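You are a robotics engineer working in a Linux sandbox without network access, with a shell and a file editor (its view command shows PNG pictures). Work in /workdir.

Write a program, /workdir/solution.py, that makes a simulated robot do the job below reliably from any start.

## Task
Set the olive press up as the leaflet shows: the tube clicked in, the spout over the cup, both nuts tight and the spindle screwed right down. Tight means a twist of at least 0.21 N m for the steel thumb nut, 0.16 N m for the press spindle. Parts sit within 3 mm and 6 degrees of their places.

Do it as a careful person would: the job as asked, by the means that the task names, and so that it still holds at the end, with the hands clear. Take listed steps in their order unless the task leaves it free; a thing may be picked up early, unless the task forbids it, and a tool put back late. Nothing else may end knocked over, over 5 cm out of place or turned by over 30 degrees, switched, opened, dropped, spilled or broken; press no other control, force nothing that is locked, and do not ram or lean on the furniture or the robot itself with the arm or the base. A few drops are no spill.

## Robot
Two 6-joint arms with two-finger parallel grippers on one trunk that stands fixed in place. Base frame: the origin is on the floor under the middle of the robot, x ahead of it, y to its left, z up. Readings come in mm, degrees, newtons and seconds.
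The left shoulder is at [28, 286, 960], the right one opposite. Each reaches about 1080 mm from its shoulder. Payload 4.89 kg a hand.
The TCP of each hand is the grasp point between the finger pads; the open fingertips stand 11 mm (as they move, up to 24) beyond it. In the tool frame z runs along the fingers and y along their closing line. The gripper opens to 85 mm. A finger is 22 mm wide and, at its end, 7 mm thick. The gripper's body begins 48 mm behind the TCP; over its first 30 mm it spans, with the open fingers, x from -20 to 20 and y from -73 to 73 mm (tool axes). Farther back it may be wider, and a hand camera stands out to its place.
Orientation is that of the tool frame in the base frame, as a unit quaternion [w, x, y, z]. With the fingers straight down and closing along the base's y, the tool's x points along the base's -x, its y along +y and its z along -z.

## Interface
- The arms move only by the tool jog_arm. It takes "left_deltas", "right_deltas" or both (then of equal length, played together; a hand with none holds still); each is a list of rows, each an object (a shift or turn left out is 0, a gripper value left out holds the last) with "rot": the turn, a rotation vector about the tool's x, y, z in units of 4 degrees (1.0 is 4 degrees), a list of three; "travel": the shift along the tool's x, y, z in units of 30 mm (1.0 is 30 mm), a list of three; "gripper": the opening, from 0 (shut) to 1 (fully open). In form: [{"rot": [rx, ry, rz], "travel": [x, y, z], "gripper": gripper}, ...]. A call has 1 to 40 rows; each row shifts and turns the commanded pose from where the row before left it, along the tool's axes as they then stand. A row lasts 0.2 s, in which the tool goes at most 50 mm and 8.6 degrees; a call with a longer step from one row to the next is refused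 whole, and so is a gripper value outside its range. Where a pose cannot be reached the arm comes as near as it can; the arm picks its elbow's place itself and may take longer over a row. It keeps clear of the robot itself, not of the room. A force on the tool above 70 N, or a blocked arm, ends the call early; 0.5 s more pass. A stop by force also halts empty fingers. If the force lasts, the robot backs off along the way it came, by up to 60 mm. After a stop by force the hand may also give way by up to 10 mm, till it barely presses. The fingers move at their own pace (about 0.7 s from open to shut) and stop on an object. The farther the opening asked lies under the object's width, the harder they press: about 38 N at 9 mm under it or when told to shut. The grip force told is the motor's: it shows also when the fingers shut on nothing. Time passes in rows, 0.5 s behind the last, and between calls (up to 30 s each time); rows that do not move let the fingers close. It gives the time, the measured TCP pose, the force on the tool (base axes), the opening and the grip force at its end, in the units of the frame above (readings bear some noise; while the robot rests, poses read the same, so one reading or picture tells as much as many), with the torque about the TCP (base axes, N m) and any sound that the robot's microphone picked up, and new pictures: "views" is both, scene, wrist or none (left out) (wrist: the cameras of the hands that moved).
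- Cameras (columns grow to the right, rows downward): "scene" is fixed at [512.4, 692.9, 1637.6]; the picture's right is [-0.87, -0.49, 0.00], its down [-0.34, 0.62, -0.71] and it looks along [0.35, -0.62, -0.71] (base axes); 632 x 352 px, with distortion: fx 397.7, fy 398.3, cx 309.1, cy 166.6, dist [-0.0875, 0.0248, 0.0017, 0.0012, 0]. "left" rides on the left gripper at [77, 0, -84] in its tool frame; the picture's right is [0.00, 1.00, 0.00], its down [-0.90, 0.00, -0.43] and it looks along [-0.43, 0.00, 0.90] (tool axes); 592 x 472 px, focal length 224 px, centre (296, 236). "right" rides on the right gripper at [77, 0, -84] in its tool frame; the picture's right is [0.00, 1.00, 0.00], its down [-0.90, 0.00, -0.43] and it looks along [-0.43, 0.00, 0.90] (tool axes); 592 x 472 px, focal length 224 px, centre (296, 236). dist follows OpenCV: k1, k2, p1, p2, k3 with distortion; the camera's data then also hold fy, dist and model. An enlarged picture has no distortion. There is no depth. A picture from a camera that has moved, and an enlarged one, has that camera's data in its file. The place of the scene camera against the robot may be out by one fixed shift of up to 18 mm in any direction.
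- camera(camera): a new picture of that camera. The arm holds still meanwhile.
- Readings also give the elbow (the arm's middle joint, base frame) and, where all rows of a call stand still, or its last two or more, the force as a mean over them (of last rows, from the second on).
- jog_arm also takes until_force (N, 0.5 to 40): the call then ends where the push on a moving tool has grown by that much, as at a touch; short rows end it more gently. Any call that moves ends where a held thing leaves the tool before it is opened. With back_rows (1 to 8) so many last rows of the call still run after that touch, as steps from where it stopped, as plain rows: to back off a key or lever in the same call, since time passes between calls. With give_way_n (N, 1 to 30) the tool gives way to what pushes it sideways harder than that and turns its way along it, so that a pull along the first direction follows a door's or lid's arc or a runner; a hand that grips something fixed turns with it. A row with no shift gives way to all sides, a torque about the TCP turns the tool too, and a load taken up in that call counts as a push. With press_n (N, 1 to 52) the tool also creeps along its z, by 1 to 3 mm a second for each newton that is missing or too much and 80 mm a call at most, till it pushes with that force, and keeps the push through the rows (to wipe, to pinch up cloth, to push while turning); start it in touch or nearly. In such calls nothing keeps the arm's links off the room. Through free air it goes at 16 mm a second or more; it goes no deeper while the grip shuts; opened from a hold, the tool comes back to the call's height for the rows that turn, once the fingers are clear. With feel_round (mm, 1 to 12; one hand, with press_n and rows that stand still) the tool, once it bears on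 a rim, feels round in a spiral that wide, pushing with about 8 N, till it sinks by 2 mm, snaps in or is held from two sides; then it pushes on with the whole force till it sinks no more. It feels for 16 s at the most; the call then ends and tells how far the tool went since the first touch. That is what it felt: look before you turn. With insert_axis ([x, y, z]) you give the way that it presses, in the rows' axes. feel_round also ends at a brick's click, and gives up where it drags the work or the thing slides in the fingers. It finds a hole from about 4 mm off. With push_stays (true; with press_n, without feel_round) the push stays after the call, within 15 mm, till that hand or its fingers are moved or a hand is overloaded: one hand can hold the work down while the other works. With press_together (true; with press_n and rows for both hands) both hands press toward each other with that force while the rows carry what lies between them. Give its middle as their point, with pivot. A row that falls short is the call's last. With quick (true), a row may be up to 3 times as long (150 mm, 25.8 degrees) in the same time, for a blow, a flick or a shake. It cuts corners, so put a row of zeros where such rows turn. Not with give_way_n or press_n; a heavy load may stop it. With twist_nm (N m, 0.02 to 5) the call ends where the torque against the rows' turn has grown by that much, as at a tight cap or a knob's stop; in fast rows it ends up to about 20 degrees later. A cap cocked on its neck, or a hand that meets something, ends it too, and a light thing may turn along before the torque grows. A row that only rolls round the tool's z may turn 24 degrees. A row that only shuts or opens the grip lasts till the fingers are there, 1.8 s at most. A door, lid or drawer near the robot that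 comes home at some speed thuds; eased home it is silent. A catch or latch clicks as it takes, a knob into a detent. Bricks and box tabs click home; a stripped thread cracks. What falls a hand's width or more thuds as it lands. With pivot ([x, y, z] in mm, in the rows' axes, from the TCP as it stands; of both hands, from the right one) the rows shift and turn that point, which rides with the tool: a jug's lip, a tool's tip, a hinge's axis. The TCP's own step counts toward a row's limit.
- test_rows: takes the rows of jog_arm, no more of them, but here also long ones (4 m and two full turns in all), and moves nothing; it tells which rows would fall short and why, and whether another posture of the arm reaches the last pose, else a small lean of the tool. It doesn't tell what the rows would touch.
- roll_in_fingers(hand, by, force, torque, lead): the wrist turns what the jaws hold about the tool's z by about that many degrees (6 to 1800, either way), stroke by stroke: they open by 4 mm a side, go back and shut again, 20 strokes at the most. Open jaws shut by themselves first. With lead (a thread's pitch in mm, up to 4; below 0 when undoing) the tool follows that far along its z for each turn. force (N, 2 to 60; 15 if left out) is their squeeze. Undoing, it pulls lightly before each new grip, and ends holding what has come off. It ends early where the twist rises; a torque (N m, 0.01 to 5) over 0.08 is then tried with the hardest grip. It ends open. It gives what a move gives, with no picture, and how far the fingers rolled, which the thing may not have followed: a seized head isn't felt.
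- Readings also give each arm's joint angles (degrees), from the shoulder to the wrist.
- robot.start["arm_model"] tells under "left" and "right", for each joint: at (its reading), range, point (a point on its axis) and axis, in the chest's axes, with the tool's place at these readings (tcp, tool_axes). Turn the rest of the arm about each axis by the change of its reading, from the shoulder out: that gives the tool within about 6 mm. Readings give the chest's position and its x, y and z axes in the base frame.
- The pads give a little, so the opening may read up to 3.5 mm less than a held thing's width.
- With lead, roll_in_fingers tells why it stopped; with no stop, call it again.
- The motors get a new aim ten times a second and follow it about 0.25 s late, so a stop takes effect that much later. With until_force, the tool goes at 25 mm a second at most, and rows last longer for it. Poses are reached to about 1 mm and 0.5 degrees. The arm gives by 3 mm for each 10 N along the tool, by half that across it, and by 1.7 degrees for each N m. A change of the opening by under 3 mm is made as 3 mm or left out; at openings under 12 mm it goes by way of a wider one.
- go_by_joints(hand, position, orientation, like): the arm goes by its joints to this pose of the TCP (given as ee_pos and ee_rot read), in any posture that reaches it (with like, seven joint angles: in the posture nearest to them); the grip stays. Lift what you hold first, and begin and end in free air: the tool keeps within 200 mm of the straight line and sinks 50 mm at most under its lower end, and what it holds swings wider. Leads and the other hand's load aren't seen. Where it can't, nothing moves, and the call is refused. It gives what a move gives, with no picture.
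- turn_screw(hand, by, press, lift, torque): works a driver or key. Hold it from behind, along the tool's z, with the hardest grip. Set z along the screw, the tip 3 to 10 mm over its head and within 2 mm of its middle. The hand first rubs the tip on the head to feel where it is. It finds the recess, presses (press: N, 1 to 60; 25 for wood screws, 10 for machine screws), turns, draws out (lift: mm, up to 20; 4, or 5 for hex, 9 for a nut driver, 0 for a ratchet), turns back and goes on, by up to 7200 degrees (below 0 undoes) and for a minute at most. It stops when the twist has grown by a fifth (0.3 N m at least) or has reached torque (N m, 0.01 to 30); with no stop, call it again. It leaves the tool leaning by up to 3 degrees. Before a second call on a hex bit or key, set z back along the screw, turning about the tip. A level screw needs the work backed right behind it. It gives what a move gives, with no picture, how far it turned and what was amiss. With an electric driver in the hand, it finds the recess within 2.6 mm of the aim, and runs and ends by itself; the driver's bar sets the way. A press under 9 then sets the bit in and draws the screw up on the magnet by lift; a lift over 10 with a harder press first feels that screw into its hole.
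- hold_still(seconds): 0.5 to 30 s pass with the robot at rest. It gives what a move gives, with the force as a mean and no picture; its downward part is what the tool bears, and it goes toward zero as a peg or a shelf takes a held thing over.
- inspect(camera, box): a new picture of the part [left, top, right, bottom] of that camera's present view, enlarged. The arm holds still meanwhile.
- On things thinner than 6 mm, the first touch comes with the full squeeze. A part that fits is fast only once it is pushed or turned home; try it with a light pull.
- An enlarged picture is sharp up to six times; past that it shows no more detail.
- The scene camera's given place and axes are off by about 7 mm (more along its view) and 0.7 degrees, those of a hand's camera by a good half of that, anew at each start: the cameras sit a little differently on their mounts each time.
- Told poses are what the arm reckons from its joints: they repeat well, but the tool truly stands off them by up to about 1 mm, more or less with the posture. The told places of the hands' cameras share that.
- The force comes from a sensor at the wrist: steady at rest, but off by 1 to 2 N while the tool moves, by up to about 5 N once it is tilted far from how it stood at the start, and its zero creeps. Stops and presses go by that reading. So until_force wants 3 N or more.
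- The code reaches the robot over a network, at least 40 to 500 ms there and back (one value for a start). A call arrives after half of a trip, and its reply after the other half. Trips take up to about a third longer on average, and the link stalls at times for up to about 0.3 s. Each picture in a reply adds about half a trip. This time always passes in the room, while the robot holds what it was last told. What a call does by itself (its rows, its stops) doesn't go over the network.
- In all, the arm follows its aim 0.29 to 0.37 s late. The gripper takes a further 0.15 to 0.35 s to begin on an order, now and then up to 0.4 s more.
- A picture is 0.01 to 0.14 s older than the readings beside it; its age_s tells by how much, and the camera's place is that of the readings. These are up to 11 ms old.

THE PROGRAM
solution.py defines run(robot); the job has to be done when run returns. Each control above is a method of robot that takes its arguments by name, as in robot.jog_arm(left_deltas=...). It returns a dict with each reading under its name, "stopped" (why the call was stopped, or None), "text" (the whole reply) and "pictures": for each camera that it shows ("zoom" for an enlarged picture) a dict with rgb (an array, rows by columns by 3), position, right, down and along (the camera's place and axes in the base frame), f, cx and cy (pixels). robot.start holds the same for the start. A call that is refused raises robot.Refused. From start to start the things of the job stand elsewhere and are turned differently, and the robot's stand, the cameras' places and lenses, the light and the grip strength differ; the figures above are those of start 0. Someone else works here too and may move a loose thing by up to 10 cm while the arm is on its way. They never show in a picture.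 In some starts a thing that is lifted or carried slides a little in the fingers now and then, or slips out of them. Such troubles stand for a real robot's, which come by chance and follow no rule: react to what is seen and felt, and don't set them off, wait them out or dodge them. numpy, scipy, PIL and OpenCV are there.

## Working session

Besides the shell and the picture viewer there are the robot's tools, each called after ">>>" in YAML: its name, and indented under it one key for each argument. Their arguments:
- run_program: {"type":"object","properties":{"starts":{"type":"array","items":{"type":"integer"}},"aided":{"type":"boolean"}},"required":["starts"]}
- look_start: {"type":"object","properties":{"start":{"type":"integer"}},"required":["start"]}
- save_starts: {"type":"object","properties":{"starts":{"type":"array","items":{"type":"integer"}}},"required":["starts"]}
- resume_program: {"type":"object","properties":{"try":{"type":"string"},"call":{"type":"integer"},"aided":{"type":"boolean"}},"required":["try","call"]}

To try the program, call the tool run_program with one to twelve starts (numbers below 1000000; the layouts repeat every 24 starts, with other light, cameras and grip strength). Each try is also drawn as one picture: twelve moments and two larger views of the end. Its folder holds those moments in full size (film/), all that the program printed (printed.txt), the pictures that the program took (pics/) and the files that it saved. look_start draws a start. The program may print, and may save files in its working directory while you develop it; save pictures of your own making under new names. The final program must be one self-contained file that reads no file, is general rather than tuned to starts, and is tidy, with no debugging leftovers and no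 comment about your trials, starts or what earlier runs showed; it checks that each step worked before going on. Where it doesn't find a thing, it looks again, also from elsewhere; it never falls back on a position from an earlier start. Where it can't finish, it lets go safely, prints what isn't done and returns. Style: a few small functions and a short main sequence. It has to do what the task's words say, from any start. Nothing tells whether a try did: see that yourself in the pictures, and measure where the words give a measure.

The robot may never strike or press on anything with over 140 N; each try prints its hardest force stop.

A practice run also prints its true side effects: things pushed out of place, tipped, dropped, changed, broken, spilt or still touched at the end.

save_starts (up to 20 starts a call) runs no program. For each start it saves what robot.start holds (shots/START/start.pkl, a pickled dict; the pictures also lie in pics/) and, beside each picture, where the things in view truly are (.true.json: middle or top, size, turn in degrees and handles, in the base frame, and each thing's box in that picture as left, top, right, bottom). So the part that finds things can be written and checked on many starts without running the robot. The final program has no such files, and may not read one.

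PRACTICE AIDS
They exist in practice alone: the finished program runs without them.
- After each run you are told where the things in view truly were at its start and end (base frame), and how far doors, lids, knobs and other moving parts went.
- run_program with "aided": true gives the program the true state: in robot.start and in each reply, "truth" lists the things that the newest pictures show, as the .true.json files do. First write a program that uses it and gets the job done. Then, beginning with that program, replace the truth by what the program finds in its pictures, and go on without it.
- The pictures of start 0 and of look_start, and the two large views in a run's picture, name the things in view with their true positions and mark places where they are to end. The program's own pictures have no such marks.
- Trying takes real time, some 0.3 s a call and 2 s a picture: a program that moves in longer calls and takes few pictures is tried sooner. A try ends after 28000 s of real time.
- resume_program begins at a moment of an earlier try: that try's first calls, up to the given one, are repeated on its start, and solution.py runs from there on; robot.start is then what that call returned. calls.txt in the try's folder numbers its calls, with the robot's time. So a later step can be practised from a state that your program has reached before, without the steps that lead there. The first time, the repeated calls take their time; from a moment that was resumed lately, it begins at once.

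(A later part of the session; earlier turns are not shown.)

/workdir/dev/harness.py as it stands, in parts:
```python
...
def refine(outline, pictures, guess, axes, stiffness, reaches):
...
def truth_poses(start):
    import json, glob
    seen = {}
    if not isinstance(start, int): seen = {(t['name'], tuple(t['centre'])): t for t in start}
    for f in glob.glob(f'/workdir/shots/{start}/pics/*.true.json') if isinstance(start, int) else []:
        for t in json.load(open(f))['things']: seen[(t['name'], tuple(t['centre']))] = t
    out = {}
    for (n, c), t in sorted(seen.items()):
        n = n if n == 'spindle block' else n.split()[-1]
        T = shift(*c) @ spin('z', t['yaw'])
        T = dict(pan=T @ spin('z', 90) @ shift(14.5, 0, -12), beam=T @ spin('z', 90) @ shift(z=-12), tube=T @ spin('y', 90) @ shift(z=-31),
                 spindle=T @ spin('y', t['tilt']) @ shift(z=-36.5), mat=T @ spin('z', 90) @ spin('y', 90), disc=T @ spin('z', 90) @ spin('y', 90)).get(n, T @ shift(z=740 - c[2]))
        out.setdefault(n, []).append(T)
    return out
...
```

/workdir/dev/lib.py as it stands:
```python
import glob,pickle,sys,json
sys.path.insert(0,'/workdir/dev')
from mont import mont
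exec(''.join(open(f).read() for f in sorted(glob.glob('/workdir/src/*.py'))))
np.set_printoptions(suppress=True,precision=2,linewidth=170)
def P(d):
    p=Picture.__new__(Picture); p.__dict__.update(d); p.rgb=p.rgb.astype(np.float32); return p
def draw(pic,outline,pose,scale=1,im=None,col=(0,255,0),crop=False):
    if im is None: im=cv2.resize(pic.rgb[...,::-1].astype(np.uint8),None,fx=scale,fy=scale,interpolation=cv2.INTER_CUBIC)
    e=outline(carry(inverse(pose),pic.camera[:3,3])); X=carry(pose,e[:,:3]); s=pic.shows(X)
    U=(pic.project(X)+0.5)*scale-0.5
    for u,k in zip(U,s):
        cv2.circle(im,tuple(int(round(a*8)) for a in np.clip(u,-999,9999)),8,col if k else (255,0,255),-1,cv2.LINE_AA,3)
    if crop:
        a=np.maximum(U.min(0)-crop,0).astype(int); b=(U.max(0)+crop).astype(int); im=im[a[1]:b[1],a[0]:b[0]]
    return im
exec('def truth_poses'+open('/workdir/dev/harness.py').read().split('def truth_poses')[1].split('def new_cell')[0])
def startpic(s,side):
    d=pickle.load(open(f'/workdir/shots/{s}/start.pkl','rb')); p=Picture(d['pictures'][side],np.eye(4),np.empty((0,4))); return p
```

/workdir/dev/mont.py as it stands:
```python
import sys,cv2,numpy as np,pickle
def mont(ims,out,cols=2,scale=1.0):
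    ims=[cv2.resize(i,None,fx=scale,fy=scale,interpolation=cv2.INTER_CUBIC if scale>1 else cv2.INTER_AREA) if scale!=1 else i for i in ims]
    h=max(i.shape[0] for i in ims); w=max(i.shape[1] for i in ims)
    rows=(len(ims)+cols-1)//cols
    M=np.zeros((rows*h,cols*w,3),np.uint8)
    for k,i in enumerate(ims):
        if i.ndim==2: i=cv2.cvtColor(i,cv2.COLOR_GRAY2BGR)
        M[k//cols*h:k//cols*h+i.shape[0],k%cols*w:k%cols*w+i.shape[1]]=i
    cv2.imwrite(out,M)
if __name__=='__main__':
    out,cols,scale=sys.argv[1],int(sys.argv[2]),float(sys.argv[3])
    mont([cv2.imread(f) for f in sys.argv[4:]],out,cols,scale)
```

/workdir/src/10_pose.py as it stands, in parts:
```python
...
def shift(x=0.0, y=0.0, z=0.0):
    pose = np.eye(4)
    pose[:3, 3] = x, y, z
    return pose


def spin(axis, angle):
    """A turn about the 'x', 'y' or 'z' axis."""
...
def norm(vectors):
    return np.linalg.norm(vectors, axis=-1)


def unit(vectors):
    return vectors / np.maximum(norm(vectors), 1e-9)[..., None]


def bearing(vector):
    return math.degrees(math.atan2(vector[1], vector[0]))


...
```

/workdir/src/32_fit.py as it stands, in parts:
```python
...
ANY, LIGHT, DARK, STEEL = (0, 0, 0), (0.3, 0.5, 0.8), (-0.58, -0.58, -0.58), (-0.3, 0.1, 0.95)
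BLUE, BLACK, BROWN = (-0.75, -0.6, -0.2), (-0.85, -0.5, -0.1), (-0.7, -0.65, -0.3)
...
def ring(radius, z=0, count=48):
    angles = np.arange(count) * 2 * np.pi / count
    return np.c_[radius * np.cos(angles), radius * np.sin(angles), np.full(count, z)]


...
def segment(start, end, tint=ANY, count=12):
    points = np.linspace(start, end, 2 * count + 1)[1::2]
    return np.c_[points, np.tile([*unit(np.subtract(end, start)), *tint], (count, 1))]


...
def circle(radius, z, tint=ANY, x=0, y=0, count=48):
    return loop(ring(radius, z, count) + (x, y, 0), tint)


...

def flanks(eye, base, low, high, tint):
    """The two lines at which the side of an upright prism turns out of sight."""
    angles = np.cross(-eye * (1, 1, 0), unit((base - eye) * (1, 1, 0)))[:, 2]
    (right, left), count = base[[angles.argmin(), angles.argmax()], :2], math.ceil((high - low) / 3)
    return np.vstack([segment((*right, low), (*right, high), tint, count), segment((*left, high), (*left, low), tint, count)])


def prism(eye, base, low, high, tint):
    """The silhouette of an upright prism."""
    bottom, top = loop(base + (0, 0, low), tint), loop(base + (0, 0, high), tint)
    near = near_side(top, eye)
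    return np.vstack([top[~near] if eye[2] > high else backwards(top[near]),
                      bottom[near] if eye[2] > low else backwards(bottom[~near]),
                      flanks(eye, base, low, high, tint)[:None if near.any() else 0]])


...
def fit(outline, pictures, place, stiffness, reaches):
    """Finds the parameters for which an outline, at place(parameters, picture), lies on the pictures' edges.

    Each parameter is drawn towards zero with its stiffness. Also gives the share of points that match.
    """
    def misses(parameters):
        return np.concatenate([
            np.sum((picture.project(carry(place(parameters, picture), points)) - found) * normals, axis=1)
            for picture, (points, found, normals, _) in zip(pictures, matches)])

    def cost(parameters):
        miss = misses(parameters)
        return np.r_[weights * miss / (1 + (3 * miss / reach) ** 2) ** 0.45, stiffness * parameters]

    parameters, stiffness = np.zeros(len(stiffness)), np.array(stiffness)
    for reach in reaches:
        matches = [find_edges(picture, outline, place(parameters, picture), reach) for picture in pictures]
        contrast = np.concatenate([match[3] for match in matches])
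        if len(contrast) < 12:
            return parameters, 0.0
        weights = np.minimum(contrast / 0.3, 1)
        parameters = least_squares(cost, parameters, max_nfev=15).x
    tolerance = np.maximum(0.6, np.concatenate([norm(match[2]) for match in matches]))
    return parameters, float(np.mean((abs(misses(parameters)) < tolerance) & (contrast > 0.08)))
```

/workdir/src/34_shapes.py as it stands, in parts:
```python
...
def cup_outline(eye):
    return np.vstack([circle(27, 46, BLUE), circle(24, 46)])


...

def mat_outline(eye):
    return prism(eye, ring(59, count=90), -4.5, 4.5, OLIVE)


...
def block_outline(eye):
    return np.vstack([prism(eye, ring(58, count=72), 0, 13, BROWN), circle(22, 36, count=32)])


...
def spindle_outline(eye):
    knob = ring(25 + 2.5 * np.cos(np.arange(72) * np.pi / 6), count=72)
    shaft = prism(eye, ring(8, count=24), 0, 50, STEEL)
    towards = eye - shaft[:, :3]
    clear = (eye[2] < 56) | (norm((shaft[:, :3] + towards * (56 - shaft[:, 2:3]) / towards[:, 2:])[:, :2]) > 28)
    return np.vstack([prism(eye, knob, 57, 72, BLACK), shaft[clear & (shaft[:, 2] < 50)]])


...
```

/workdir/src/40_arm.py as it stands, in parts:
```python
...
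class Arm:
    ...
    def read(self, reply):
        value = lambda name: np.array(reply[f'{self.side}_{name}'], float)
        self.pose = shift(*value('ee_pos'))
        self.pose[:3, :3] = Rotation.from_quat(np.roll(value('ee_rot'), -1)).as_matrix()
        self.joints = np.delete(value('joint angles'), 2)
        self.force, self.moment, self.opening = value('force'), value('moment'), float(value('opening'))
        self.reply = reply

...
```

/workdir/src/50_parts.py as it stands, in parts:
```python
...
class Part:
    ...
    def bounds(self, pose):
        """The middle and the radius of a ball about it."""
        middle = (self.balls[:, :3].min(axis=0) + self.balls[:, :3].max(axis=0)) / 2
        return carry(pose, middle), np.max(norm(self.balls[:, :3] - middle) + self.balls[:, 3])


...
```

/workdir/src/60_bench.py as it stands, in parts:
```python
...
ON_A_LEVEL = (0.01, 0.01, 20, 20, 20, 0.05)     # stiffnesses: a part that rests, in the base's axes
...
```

View /tmp/o.jpg

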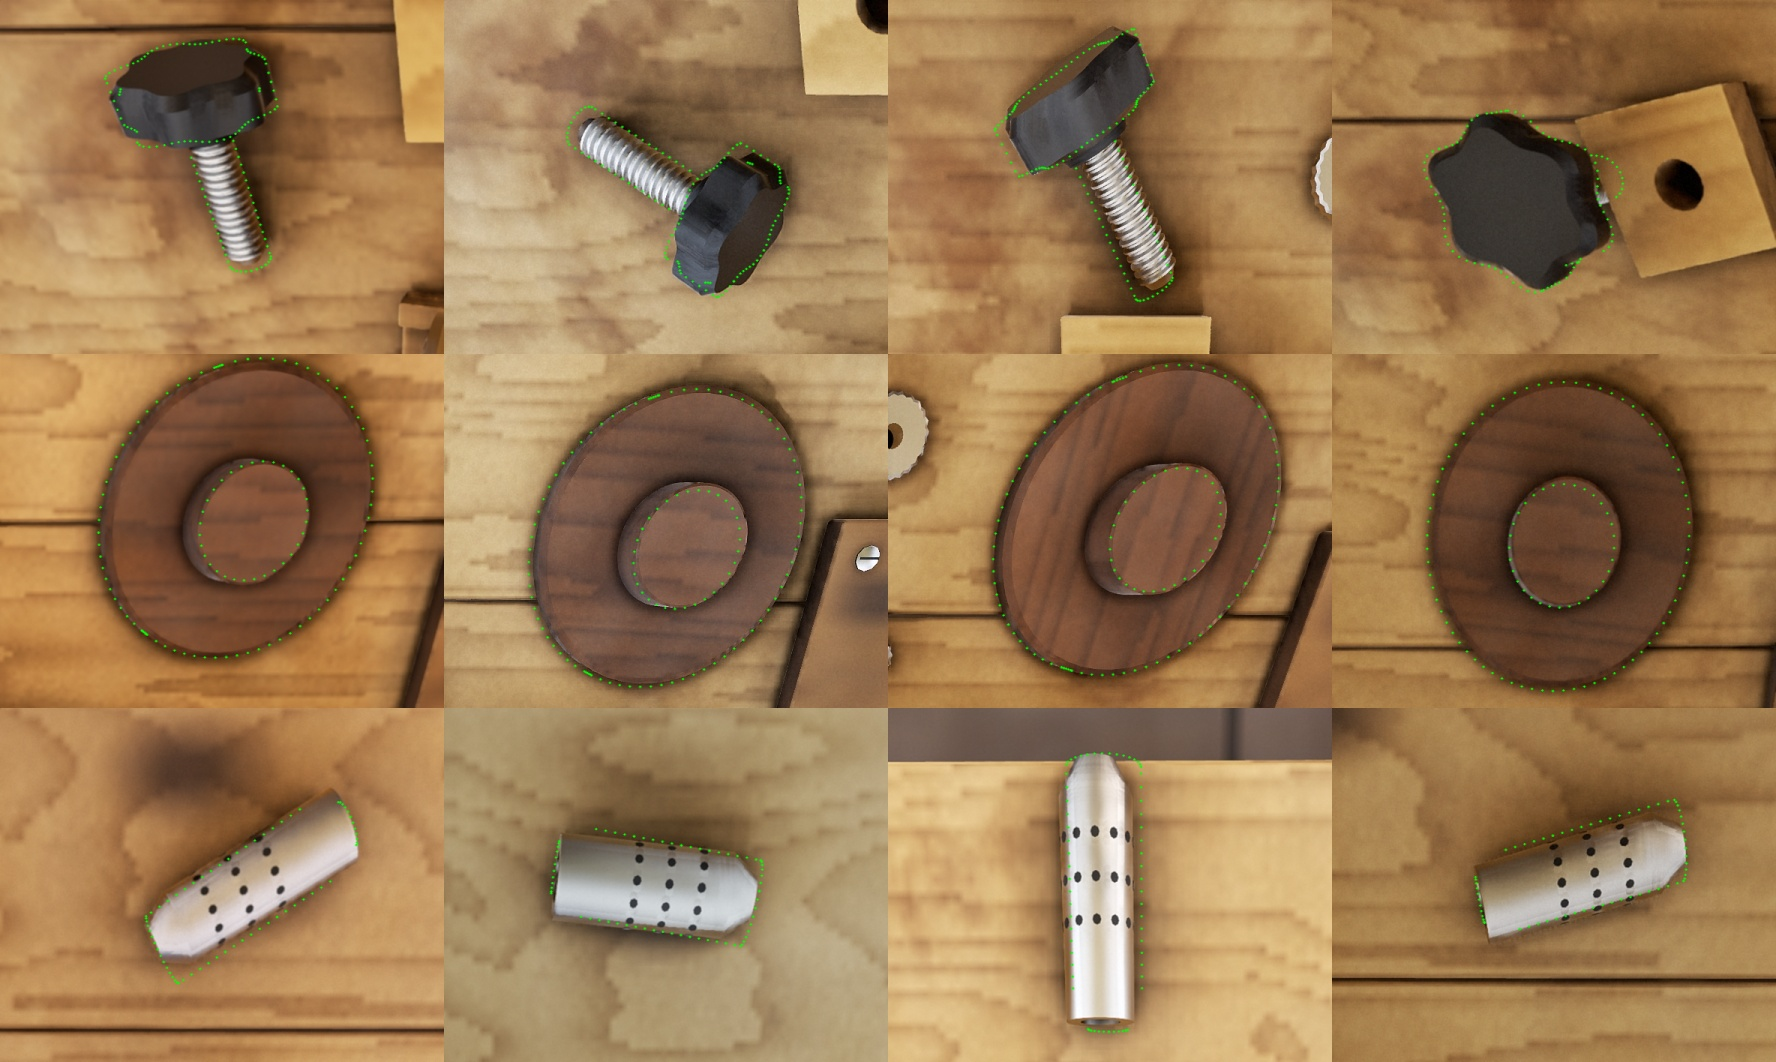

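```bash
cd /workdir && python3 - <<'E'
s=open('src/32_fit.py').read()
a=s.index('def flanks'); b=s.index('def prism')
s=s[:a]+'''def flanks(eye, base, low, high, tint, taper=1):
    """The two lines at which the side of an upright prism or cone turns out of sight."""
    angles = np.cross(-eye * (1, 1, 0), unit((base - eye) * (1, 1, 0)))[:, 2]
    (right, left), count = base[[angles.argmin(), angles.argmax()], :2], math.ceil((high - low) / 2)
    return np.vstack([segment((*right, low), (*taper * right, high), tint, count),
                      segment((*taper * left, high), (*left, low), tint, count)])


'''+s[b:]
open('src/32_fit.py','w').write(s)
s=open('dev/harness.py').read()
s=s.replace("spindle=T @ spin('y', t['tilt']) @ shift(z=-36.5)","spindle=T @ spin('z', -90) @ spin('y', t['tilt']) @ spin('z', 90) @ shift(z=-36.5)")
open('dev/harness.py','w').write(s)
E
cat > dev/f4.py <<'E'
exec(open('/workdir/dev/lib.py').read())
def sp(q):
    rs,lo,hi,rm,ra,tip,col=q
    def spindle_outline(eye):
        knob = ring(rm + ra * np.cos(np.arange(72) * np.pi / 6), count=72)
        shaft = prism(eye, ring(rs, count=24), tip, col, STEEL)
        towards = eye - shaft[:, :3]
        clear = (eye[2] < 56) | (norm((shaft[:, :3] + towards * (56 - shaft[:, 2:3]) / towards[:, 2:])[:, :2]) > 28)
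        return np.vstack([prism(eye, knob, lo, hi, BLACK), shaft[clear & (shaft[:, 2] < col)]])
    return spindle_outline
def tb(q):
    r,zc,rt,h=q
    def tube_outline(eye):
        base=ring(r,count=32)
        body, tip = prism(eye, base, 0, zc, STEEL), prism(eye, ring(rt, count=24), h-1, h, STEEL)
        return np.vstack([body[body[:, 2] < zc], flanks(eye,base,zc,h,STEEL,rt/r), tip[tip[:, 2] == h]])
    return tube_outline
def bl(q):
    r,lo,hi,rb,hb=q
    return lambda eye: np.vstack([prism(eye, ring(r, count=72), lo, hi, BROWN), circle(rb, hb, count=32)])
name=sys.argv[1]; mk,q={'spindle':(sp,[7,55,72,25,2.5,2,46]),'tube':(tb,[11,53,6.5,62]),'block':(bl,[57.5,0,12,22,36])}[name]; q=np.array(q,float)
part=globals()[name.upper()]; D=[]
for f in sorted(glob.glob('runs/012_start*/over.pkl')):
    d=pickle.load(open(f,'rb')); T0=truth_poses(d['truth'])[name][0]; z=P(d[name])
    for _ in range(2): T0,sh=refine(mk(q),[z],T0,shift(*part.bounds(T0)[0]),ON_A_LEVEL,(8,5,3,2,1,1))
    D.append([z,T0])
def score(q,keep=False):
    out=[]
    for e in D:
        T,sh=refine(mk(q),[e[0]],e[1],shift(*part.bounds(e[1])[0]),ON_A_LEVEL,(1.5,1)); out.append(sh)
        if keep: e[1]=T
    return np.array(out)
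best=score(q,True); print(best)
for step in (1,.5,.3):
    for i in range(len(q)):
        for sg in(1,-1):
            while True:
                r=q.copy(); r[i]+=sg*step; s=score(r)
                if s.mean()>best.mean()+.004: q,best=r,score(r,True)
                else: break
print(q,best)
mont([draw(z,mk(q),T,1) for z,T in D],f'/tmp/{name}.jpg',8,0.5)
E
for n in spindle tube block; do timeout 500 python3 dev/f4.py $n & done; wait
```

```text
[0.64 0.5  0.41 0.45 0.43 0.42 0.55 0.45]
[ 9.5 53.6  3.5 61.5] [0.74 0.81 0.83 0.87 0.62 0.88 0.85 0.61]
[0.47 0.39 0.47 0.39 0.41 0.36 0.36 0.44]
[59.5 -2.  11.  22.  36. ] [0.76 0.73 0.8  0.41 0.62 0.75 0.72 0.47]
[0.75 0.45 0.6  0.71 0.49 0.48 0.28 0.57]
[ 7.  55.  73.  25.5  2.5  2.5 45.5] [0.97 0.47 0.58 0.71 0.53 0.52 0.32 0.53]
```

```bash
cd /workdir && cat >> dev/f4.py <<'E'
mont([draw(D[i][0],mk(q),D[i][1],1) for i in (1,2,4,5,6,7)],f'/tmp/o.jpg',3,0.9)
E
sed -i 's/^for step in (1,.5,.3):/for step in ((1,.5,.3) if len(sys.argv)<3 else ()):/; s/\[7,55,72,25,2.5,2,46\]/[7,55,73,25.5,2.5,2.5,45.5]/' dev/f4.py; python3 dev/f4.py spindle x
```

```text
[0.97 0.47 0.58 0.71 0.53 0.47 0.28 0.57]
[ 7.  55.  73.  25.5  2.5  2.5 45.5] [0.97 0.47 0.58 0.71 0.53 0.47 0.28 0.57]
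```

View /tmp/o.jpg

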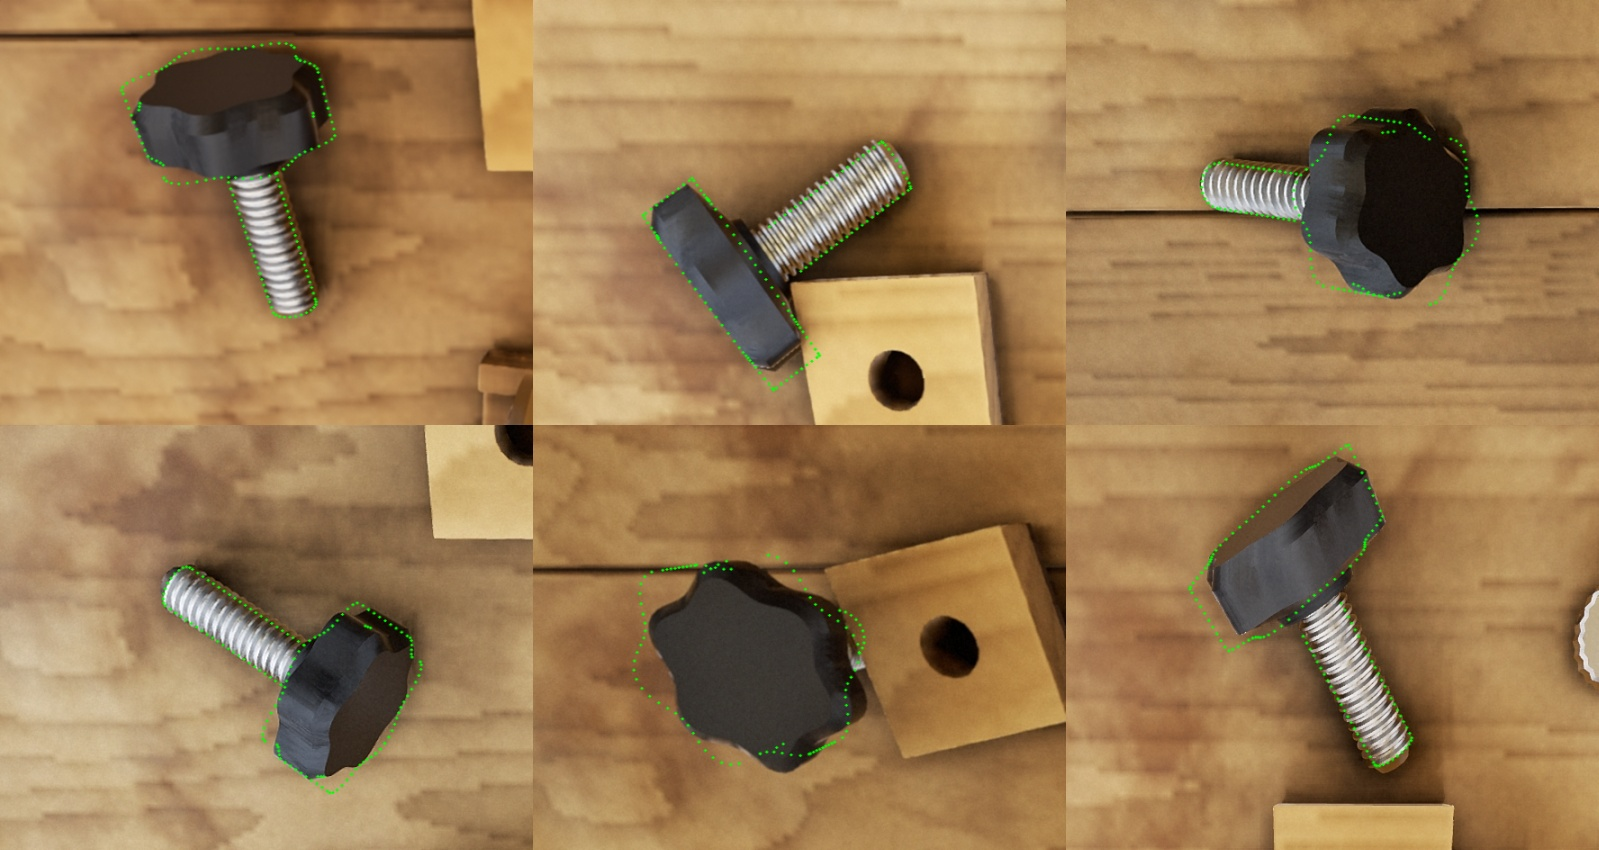

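```bash
cd /workdir && python3 - <<'E'
import pickle
d=pickle.load(open('shots/0/start.pkl','rb'))
m=d['arm_model']['right']
print([ (j.get('range')) for j in (m['joints'] if 'joints' in m else m.values()) if isinstance(j,dict)])
print([k for k in d if k not in('pictures',)])
E
cat > /tmp/v.py <<'E'
exec(open('/workdir/dev/lib.py').read())
ims=[cv2.imread(glob.glob(f'runs/011_start0/fit00{n}*.jpg')[0]) for n in (65,73)]
for s in (26,34,47):
    d=pickle.load(open(f'runs/012_start{s}/over.pkl','rb')); ims.append(cv2.rotate(d['leaflet']['rgb'][...,::-1].copy(),cv2.ROTATE_180))
mont(ims,'/tmp/o.jpg',3,1)
E
python3 /tmp/v.py
```

```text
[]
['stopped', 'text', 'clock', 'left_ee_pos', 'left_ee_rot', 'left_force', 'left_moment', 'left_opening', 'left_grasp_force', 'left_joint angles', 'left_elbow', 'right_ee_pos', 'right_ee_rot', 'right_force', 'right_moment', 'right_opening', 'right_grasp_force', 'right_joint angles', 'right_elbow', 'chest position', 'chest axes', 'arm_model']
```

View /tmp/o.jpg

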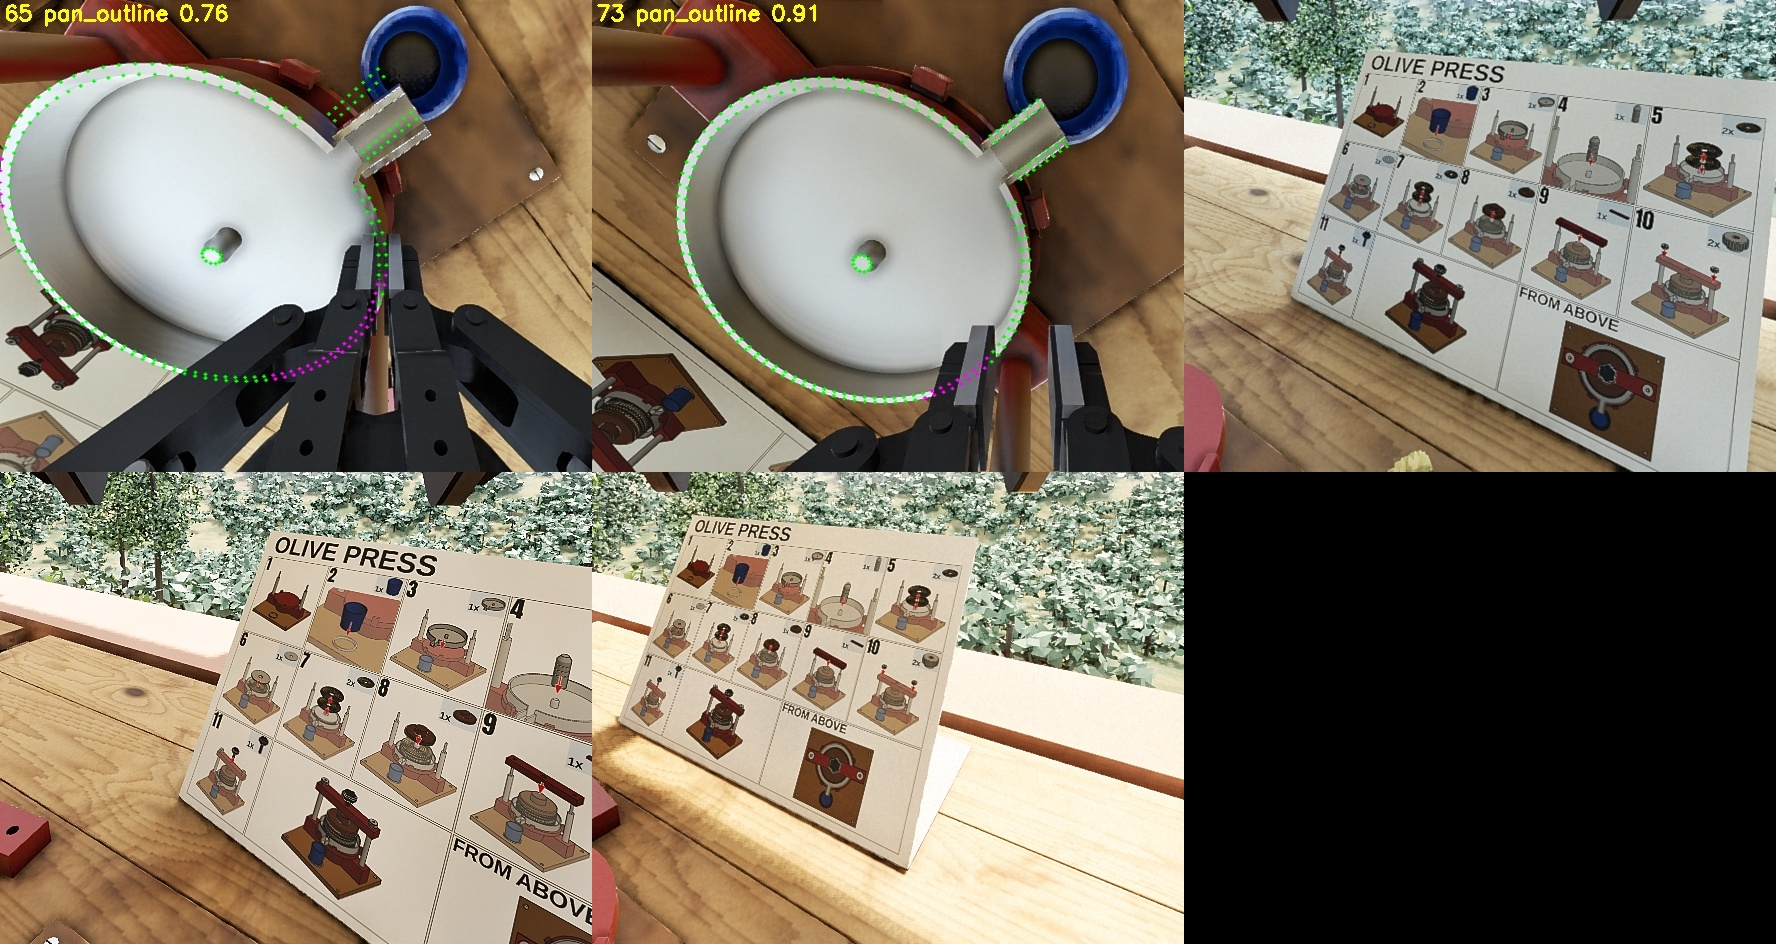

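```bash
cd /workdir && python3 - <<'E'
import pickle,re
d=pickle.load(open('shots/0/start.pkl','rb'))
print(re.findall(r"'range': \[[^\]]*\]",str(d['arm_model']['right'])))
E
python3 - <<'E'
s=open('/workdir/src/34_shapes.py').read()
a=s.index('def tube_outline'); b=s.index('def mat_outline')
s=s[:a]+'''def tube_outline(eye):
    base = ring(10.3, count=32)
    body, tip = prism(eye, base, 0, 53.5, STEEL), prism(eye, 0.5 * base, 61, 62, STEEL)
    return np.vstack([body[body[:, 2] < 53.5], flanks(eye, base, 53.5, 62, STEEL, 0.5), tip[tip[:, 2] == 62]])


'''+s[b:]
s=s.replace("shaft = prism(eye, ring(8, count=24), 0, 50, STEEL)","shaft = prism(eye, ring(7.3, count=24), 2, 48, STEEL)").replace("57, 72, BLACK), shaft[clear & (shaft[:, 2] < 50)]","55.5, 72, BLACK), shaft[clear & (shaft[:, 2] < 48)]")
s=s.replace("circle(27, 46, BLUE), circle(24, 46)","circle(27, 46), circle(24, 46, BLUE)").replace("ring(58, count=72), 0, 13","ring(58.7, count=72), 0, 12")
open('/workdir/src/34_shapes.py','w').write(s)
s=open('/workdir/src/32_fit.py').read()
s=s.replace("np.maximum(0.6, np.concatenate","np.maximum(0.8, np.concatenate")
open('/workdir/src/32_fit.py','w').write(s)
E
cat > /tmp/v.py <<'E'
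exec(open('/workdir/dev/lib.py').read())
def mk(q):
    zs,yo,yi,xe=q
    def o(eye):
        spout = [segment((xe, -yo, zs), (-78, -yo, zs), STEEL), segment((-78, yo, zs), (xe, yo, zs), STEEL),segment((xe,yo,zs),(xe,-yo,zs)),
             *(segment((xe, y, zs), (-78, y, zs)) for y in (-yi, yi))]
        return np.vstack(spout)
    return o
ims=[]
for n in (52,65,73):
    pics,guess,axes,st,re,pose,sh=pickle.load(open(glob.glob(f'runs/011_start0/fit00{n}*.pkl')[0],'rb')); p=P(pics[0])
    res=[]
    for a in range(-12,13,4):
        v,s=fit(pan_outline,[p],lambda v,_:pose@shift(*v[:3])@spin('z',a+v[3]),[.05,.05,.05,.05],(4,2,1,1)); res.append((round(s,2),round(a+v[3],1),pose@shift(*v[:3])@spin('z',a+v[3])))
    print([(float(r[0]),float(r[1])) for r in res]); T=max(res,key=lambda r:r[0])[2]
    im=draw(p,mk([16,10.5,7.5,-104]),T,3,crop=70); ims.append(cv2.resize(im,None,fx=450/im.shape[0],fy=450/im.shape[0]))
mont(ims,'/tmp/o.jpg',3,1)
E
python3 /tmp/v.py
```

```text
["'range': [[-170.0, 170.0]"]
[(0.8, -10.7), (0.82, -10.1), (0.94, -0.4), (0.94, -0.4), (0.87, 1.4), (0.83, 9.7), (0.82, 10.2)]
[(0.74, -15.0), (0.9, -4.7), (0.9, -4.7), (0.8, -0.9), (0.73, 5.9), (0.72, 6.5), (0.69, 11.7)]
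[(0.82, -9.8), (0.82, -9.8), (0.86, -1.5), (0.92, 0.0), (0.88, 1.8), (0.82, 10.2), (0.8, 10.6)]
```

View /tmp/o.jpg

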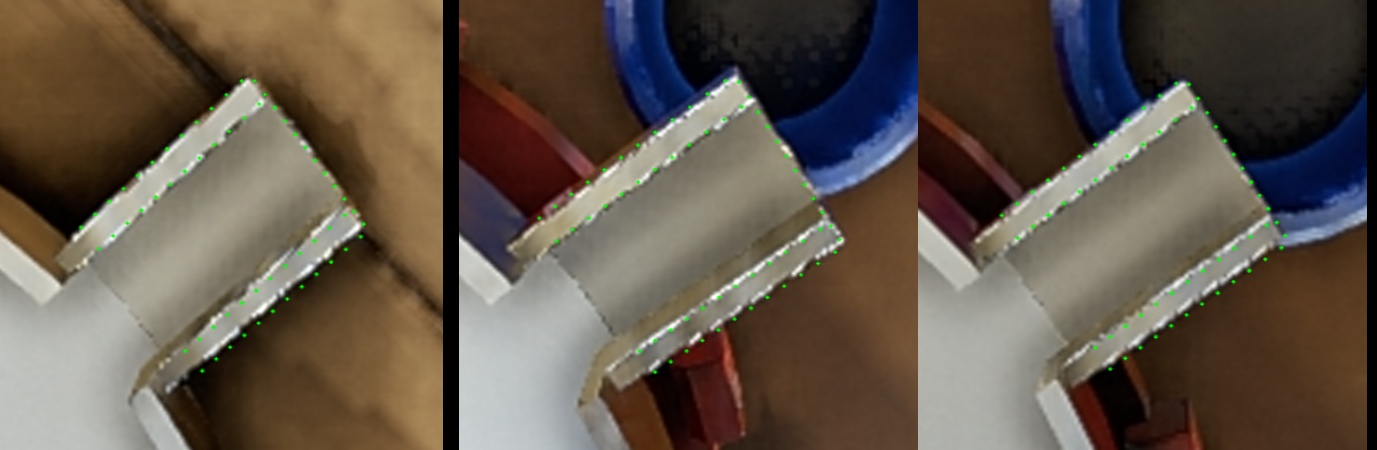

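```bash
cd /workdir && python3 - <<'E'
import pickle,re
d=pickle.load(open('shots/0/start.pkl','rb'))
print(d['arm_model']['right']['range'], d['arm_model']['left']['range'])
E
```

```text
[[-170.0, 170.0], [-95.0, 112.0], [0.0, 0.0], [2.0, 164.0], [-66.0, 273.0], [-170.0, 170.0], [-175.0, 175.0]] [[-170.0, 170.0], [-95.0, 112.0], [0.0, 0.0], [2.0, 164.0], [-66.0, 273.0], [-170.0, 170.0], [-175.0, 175.0]]
```

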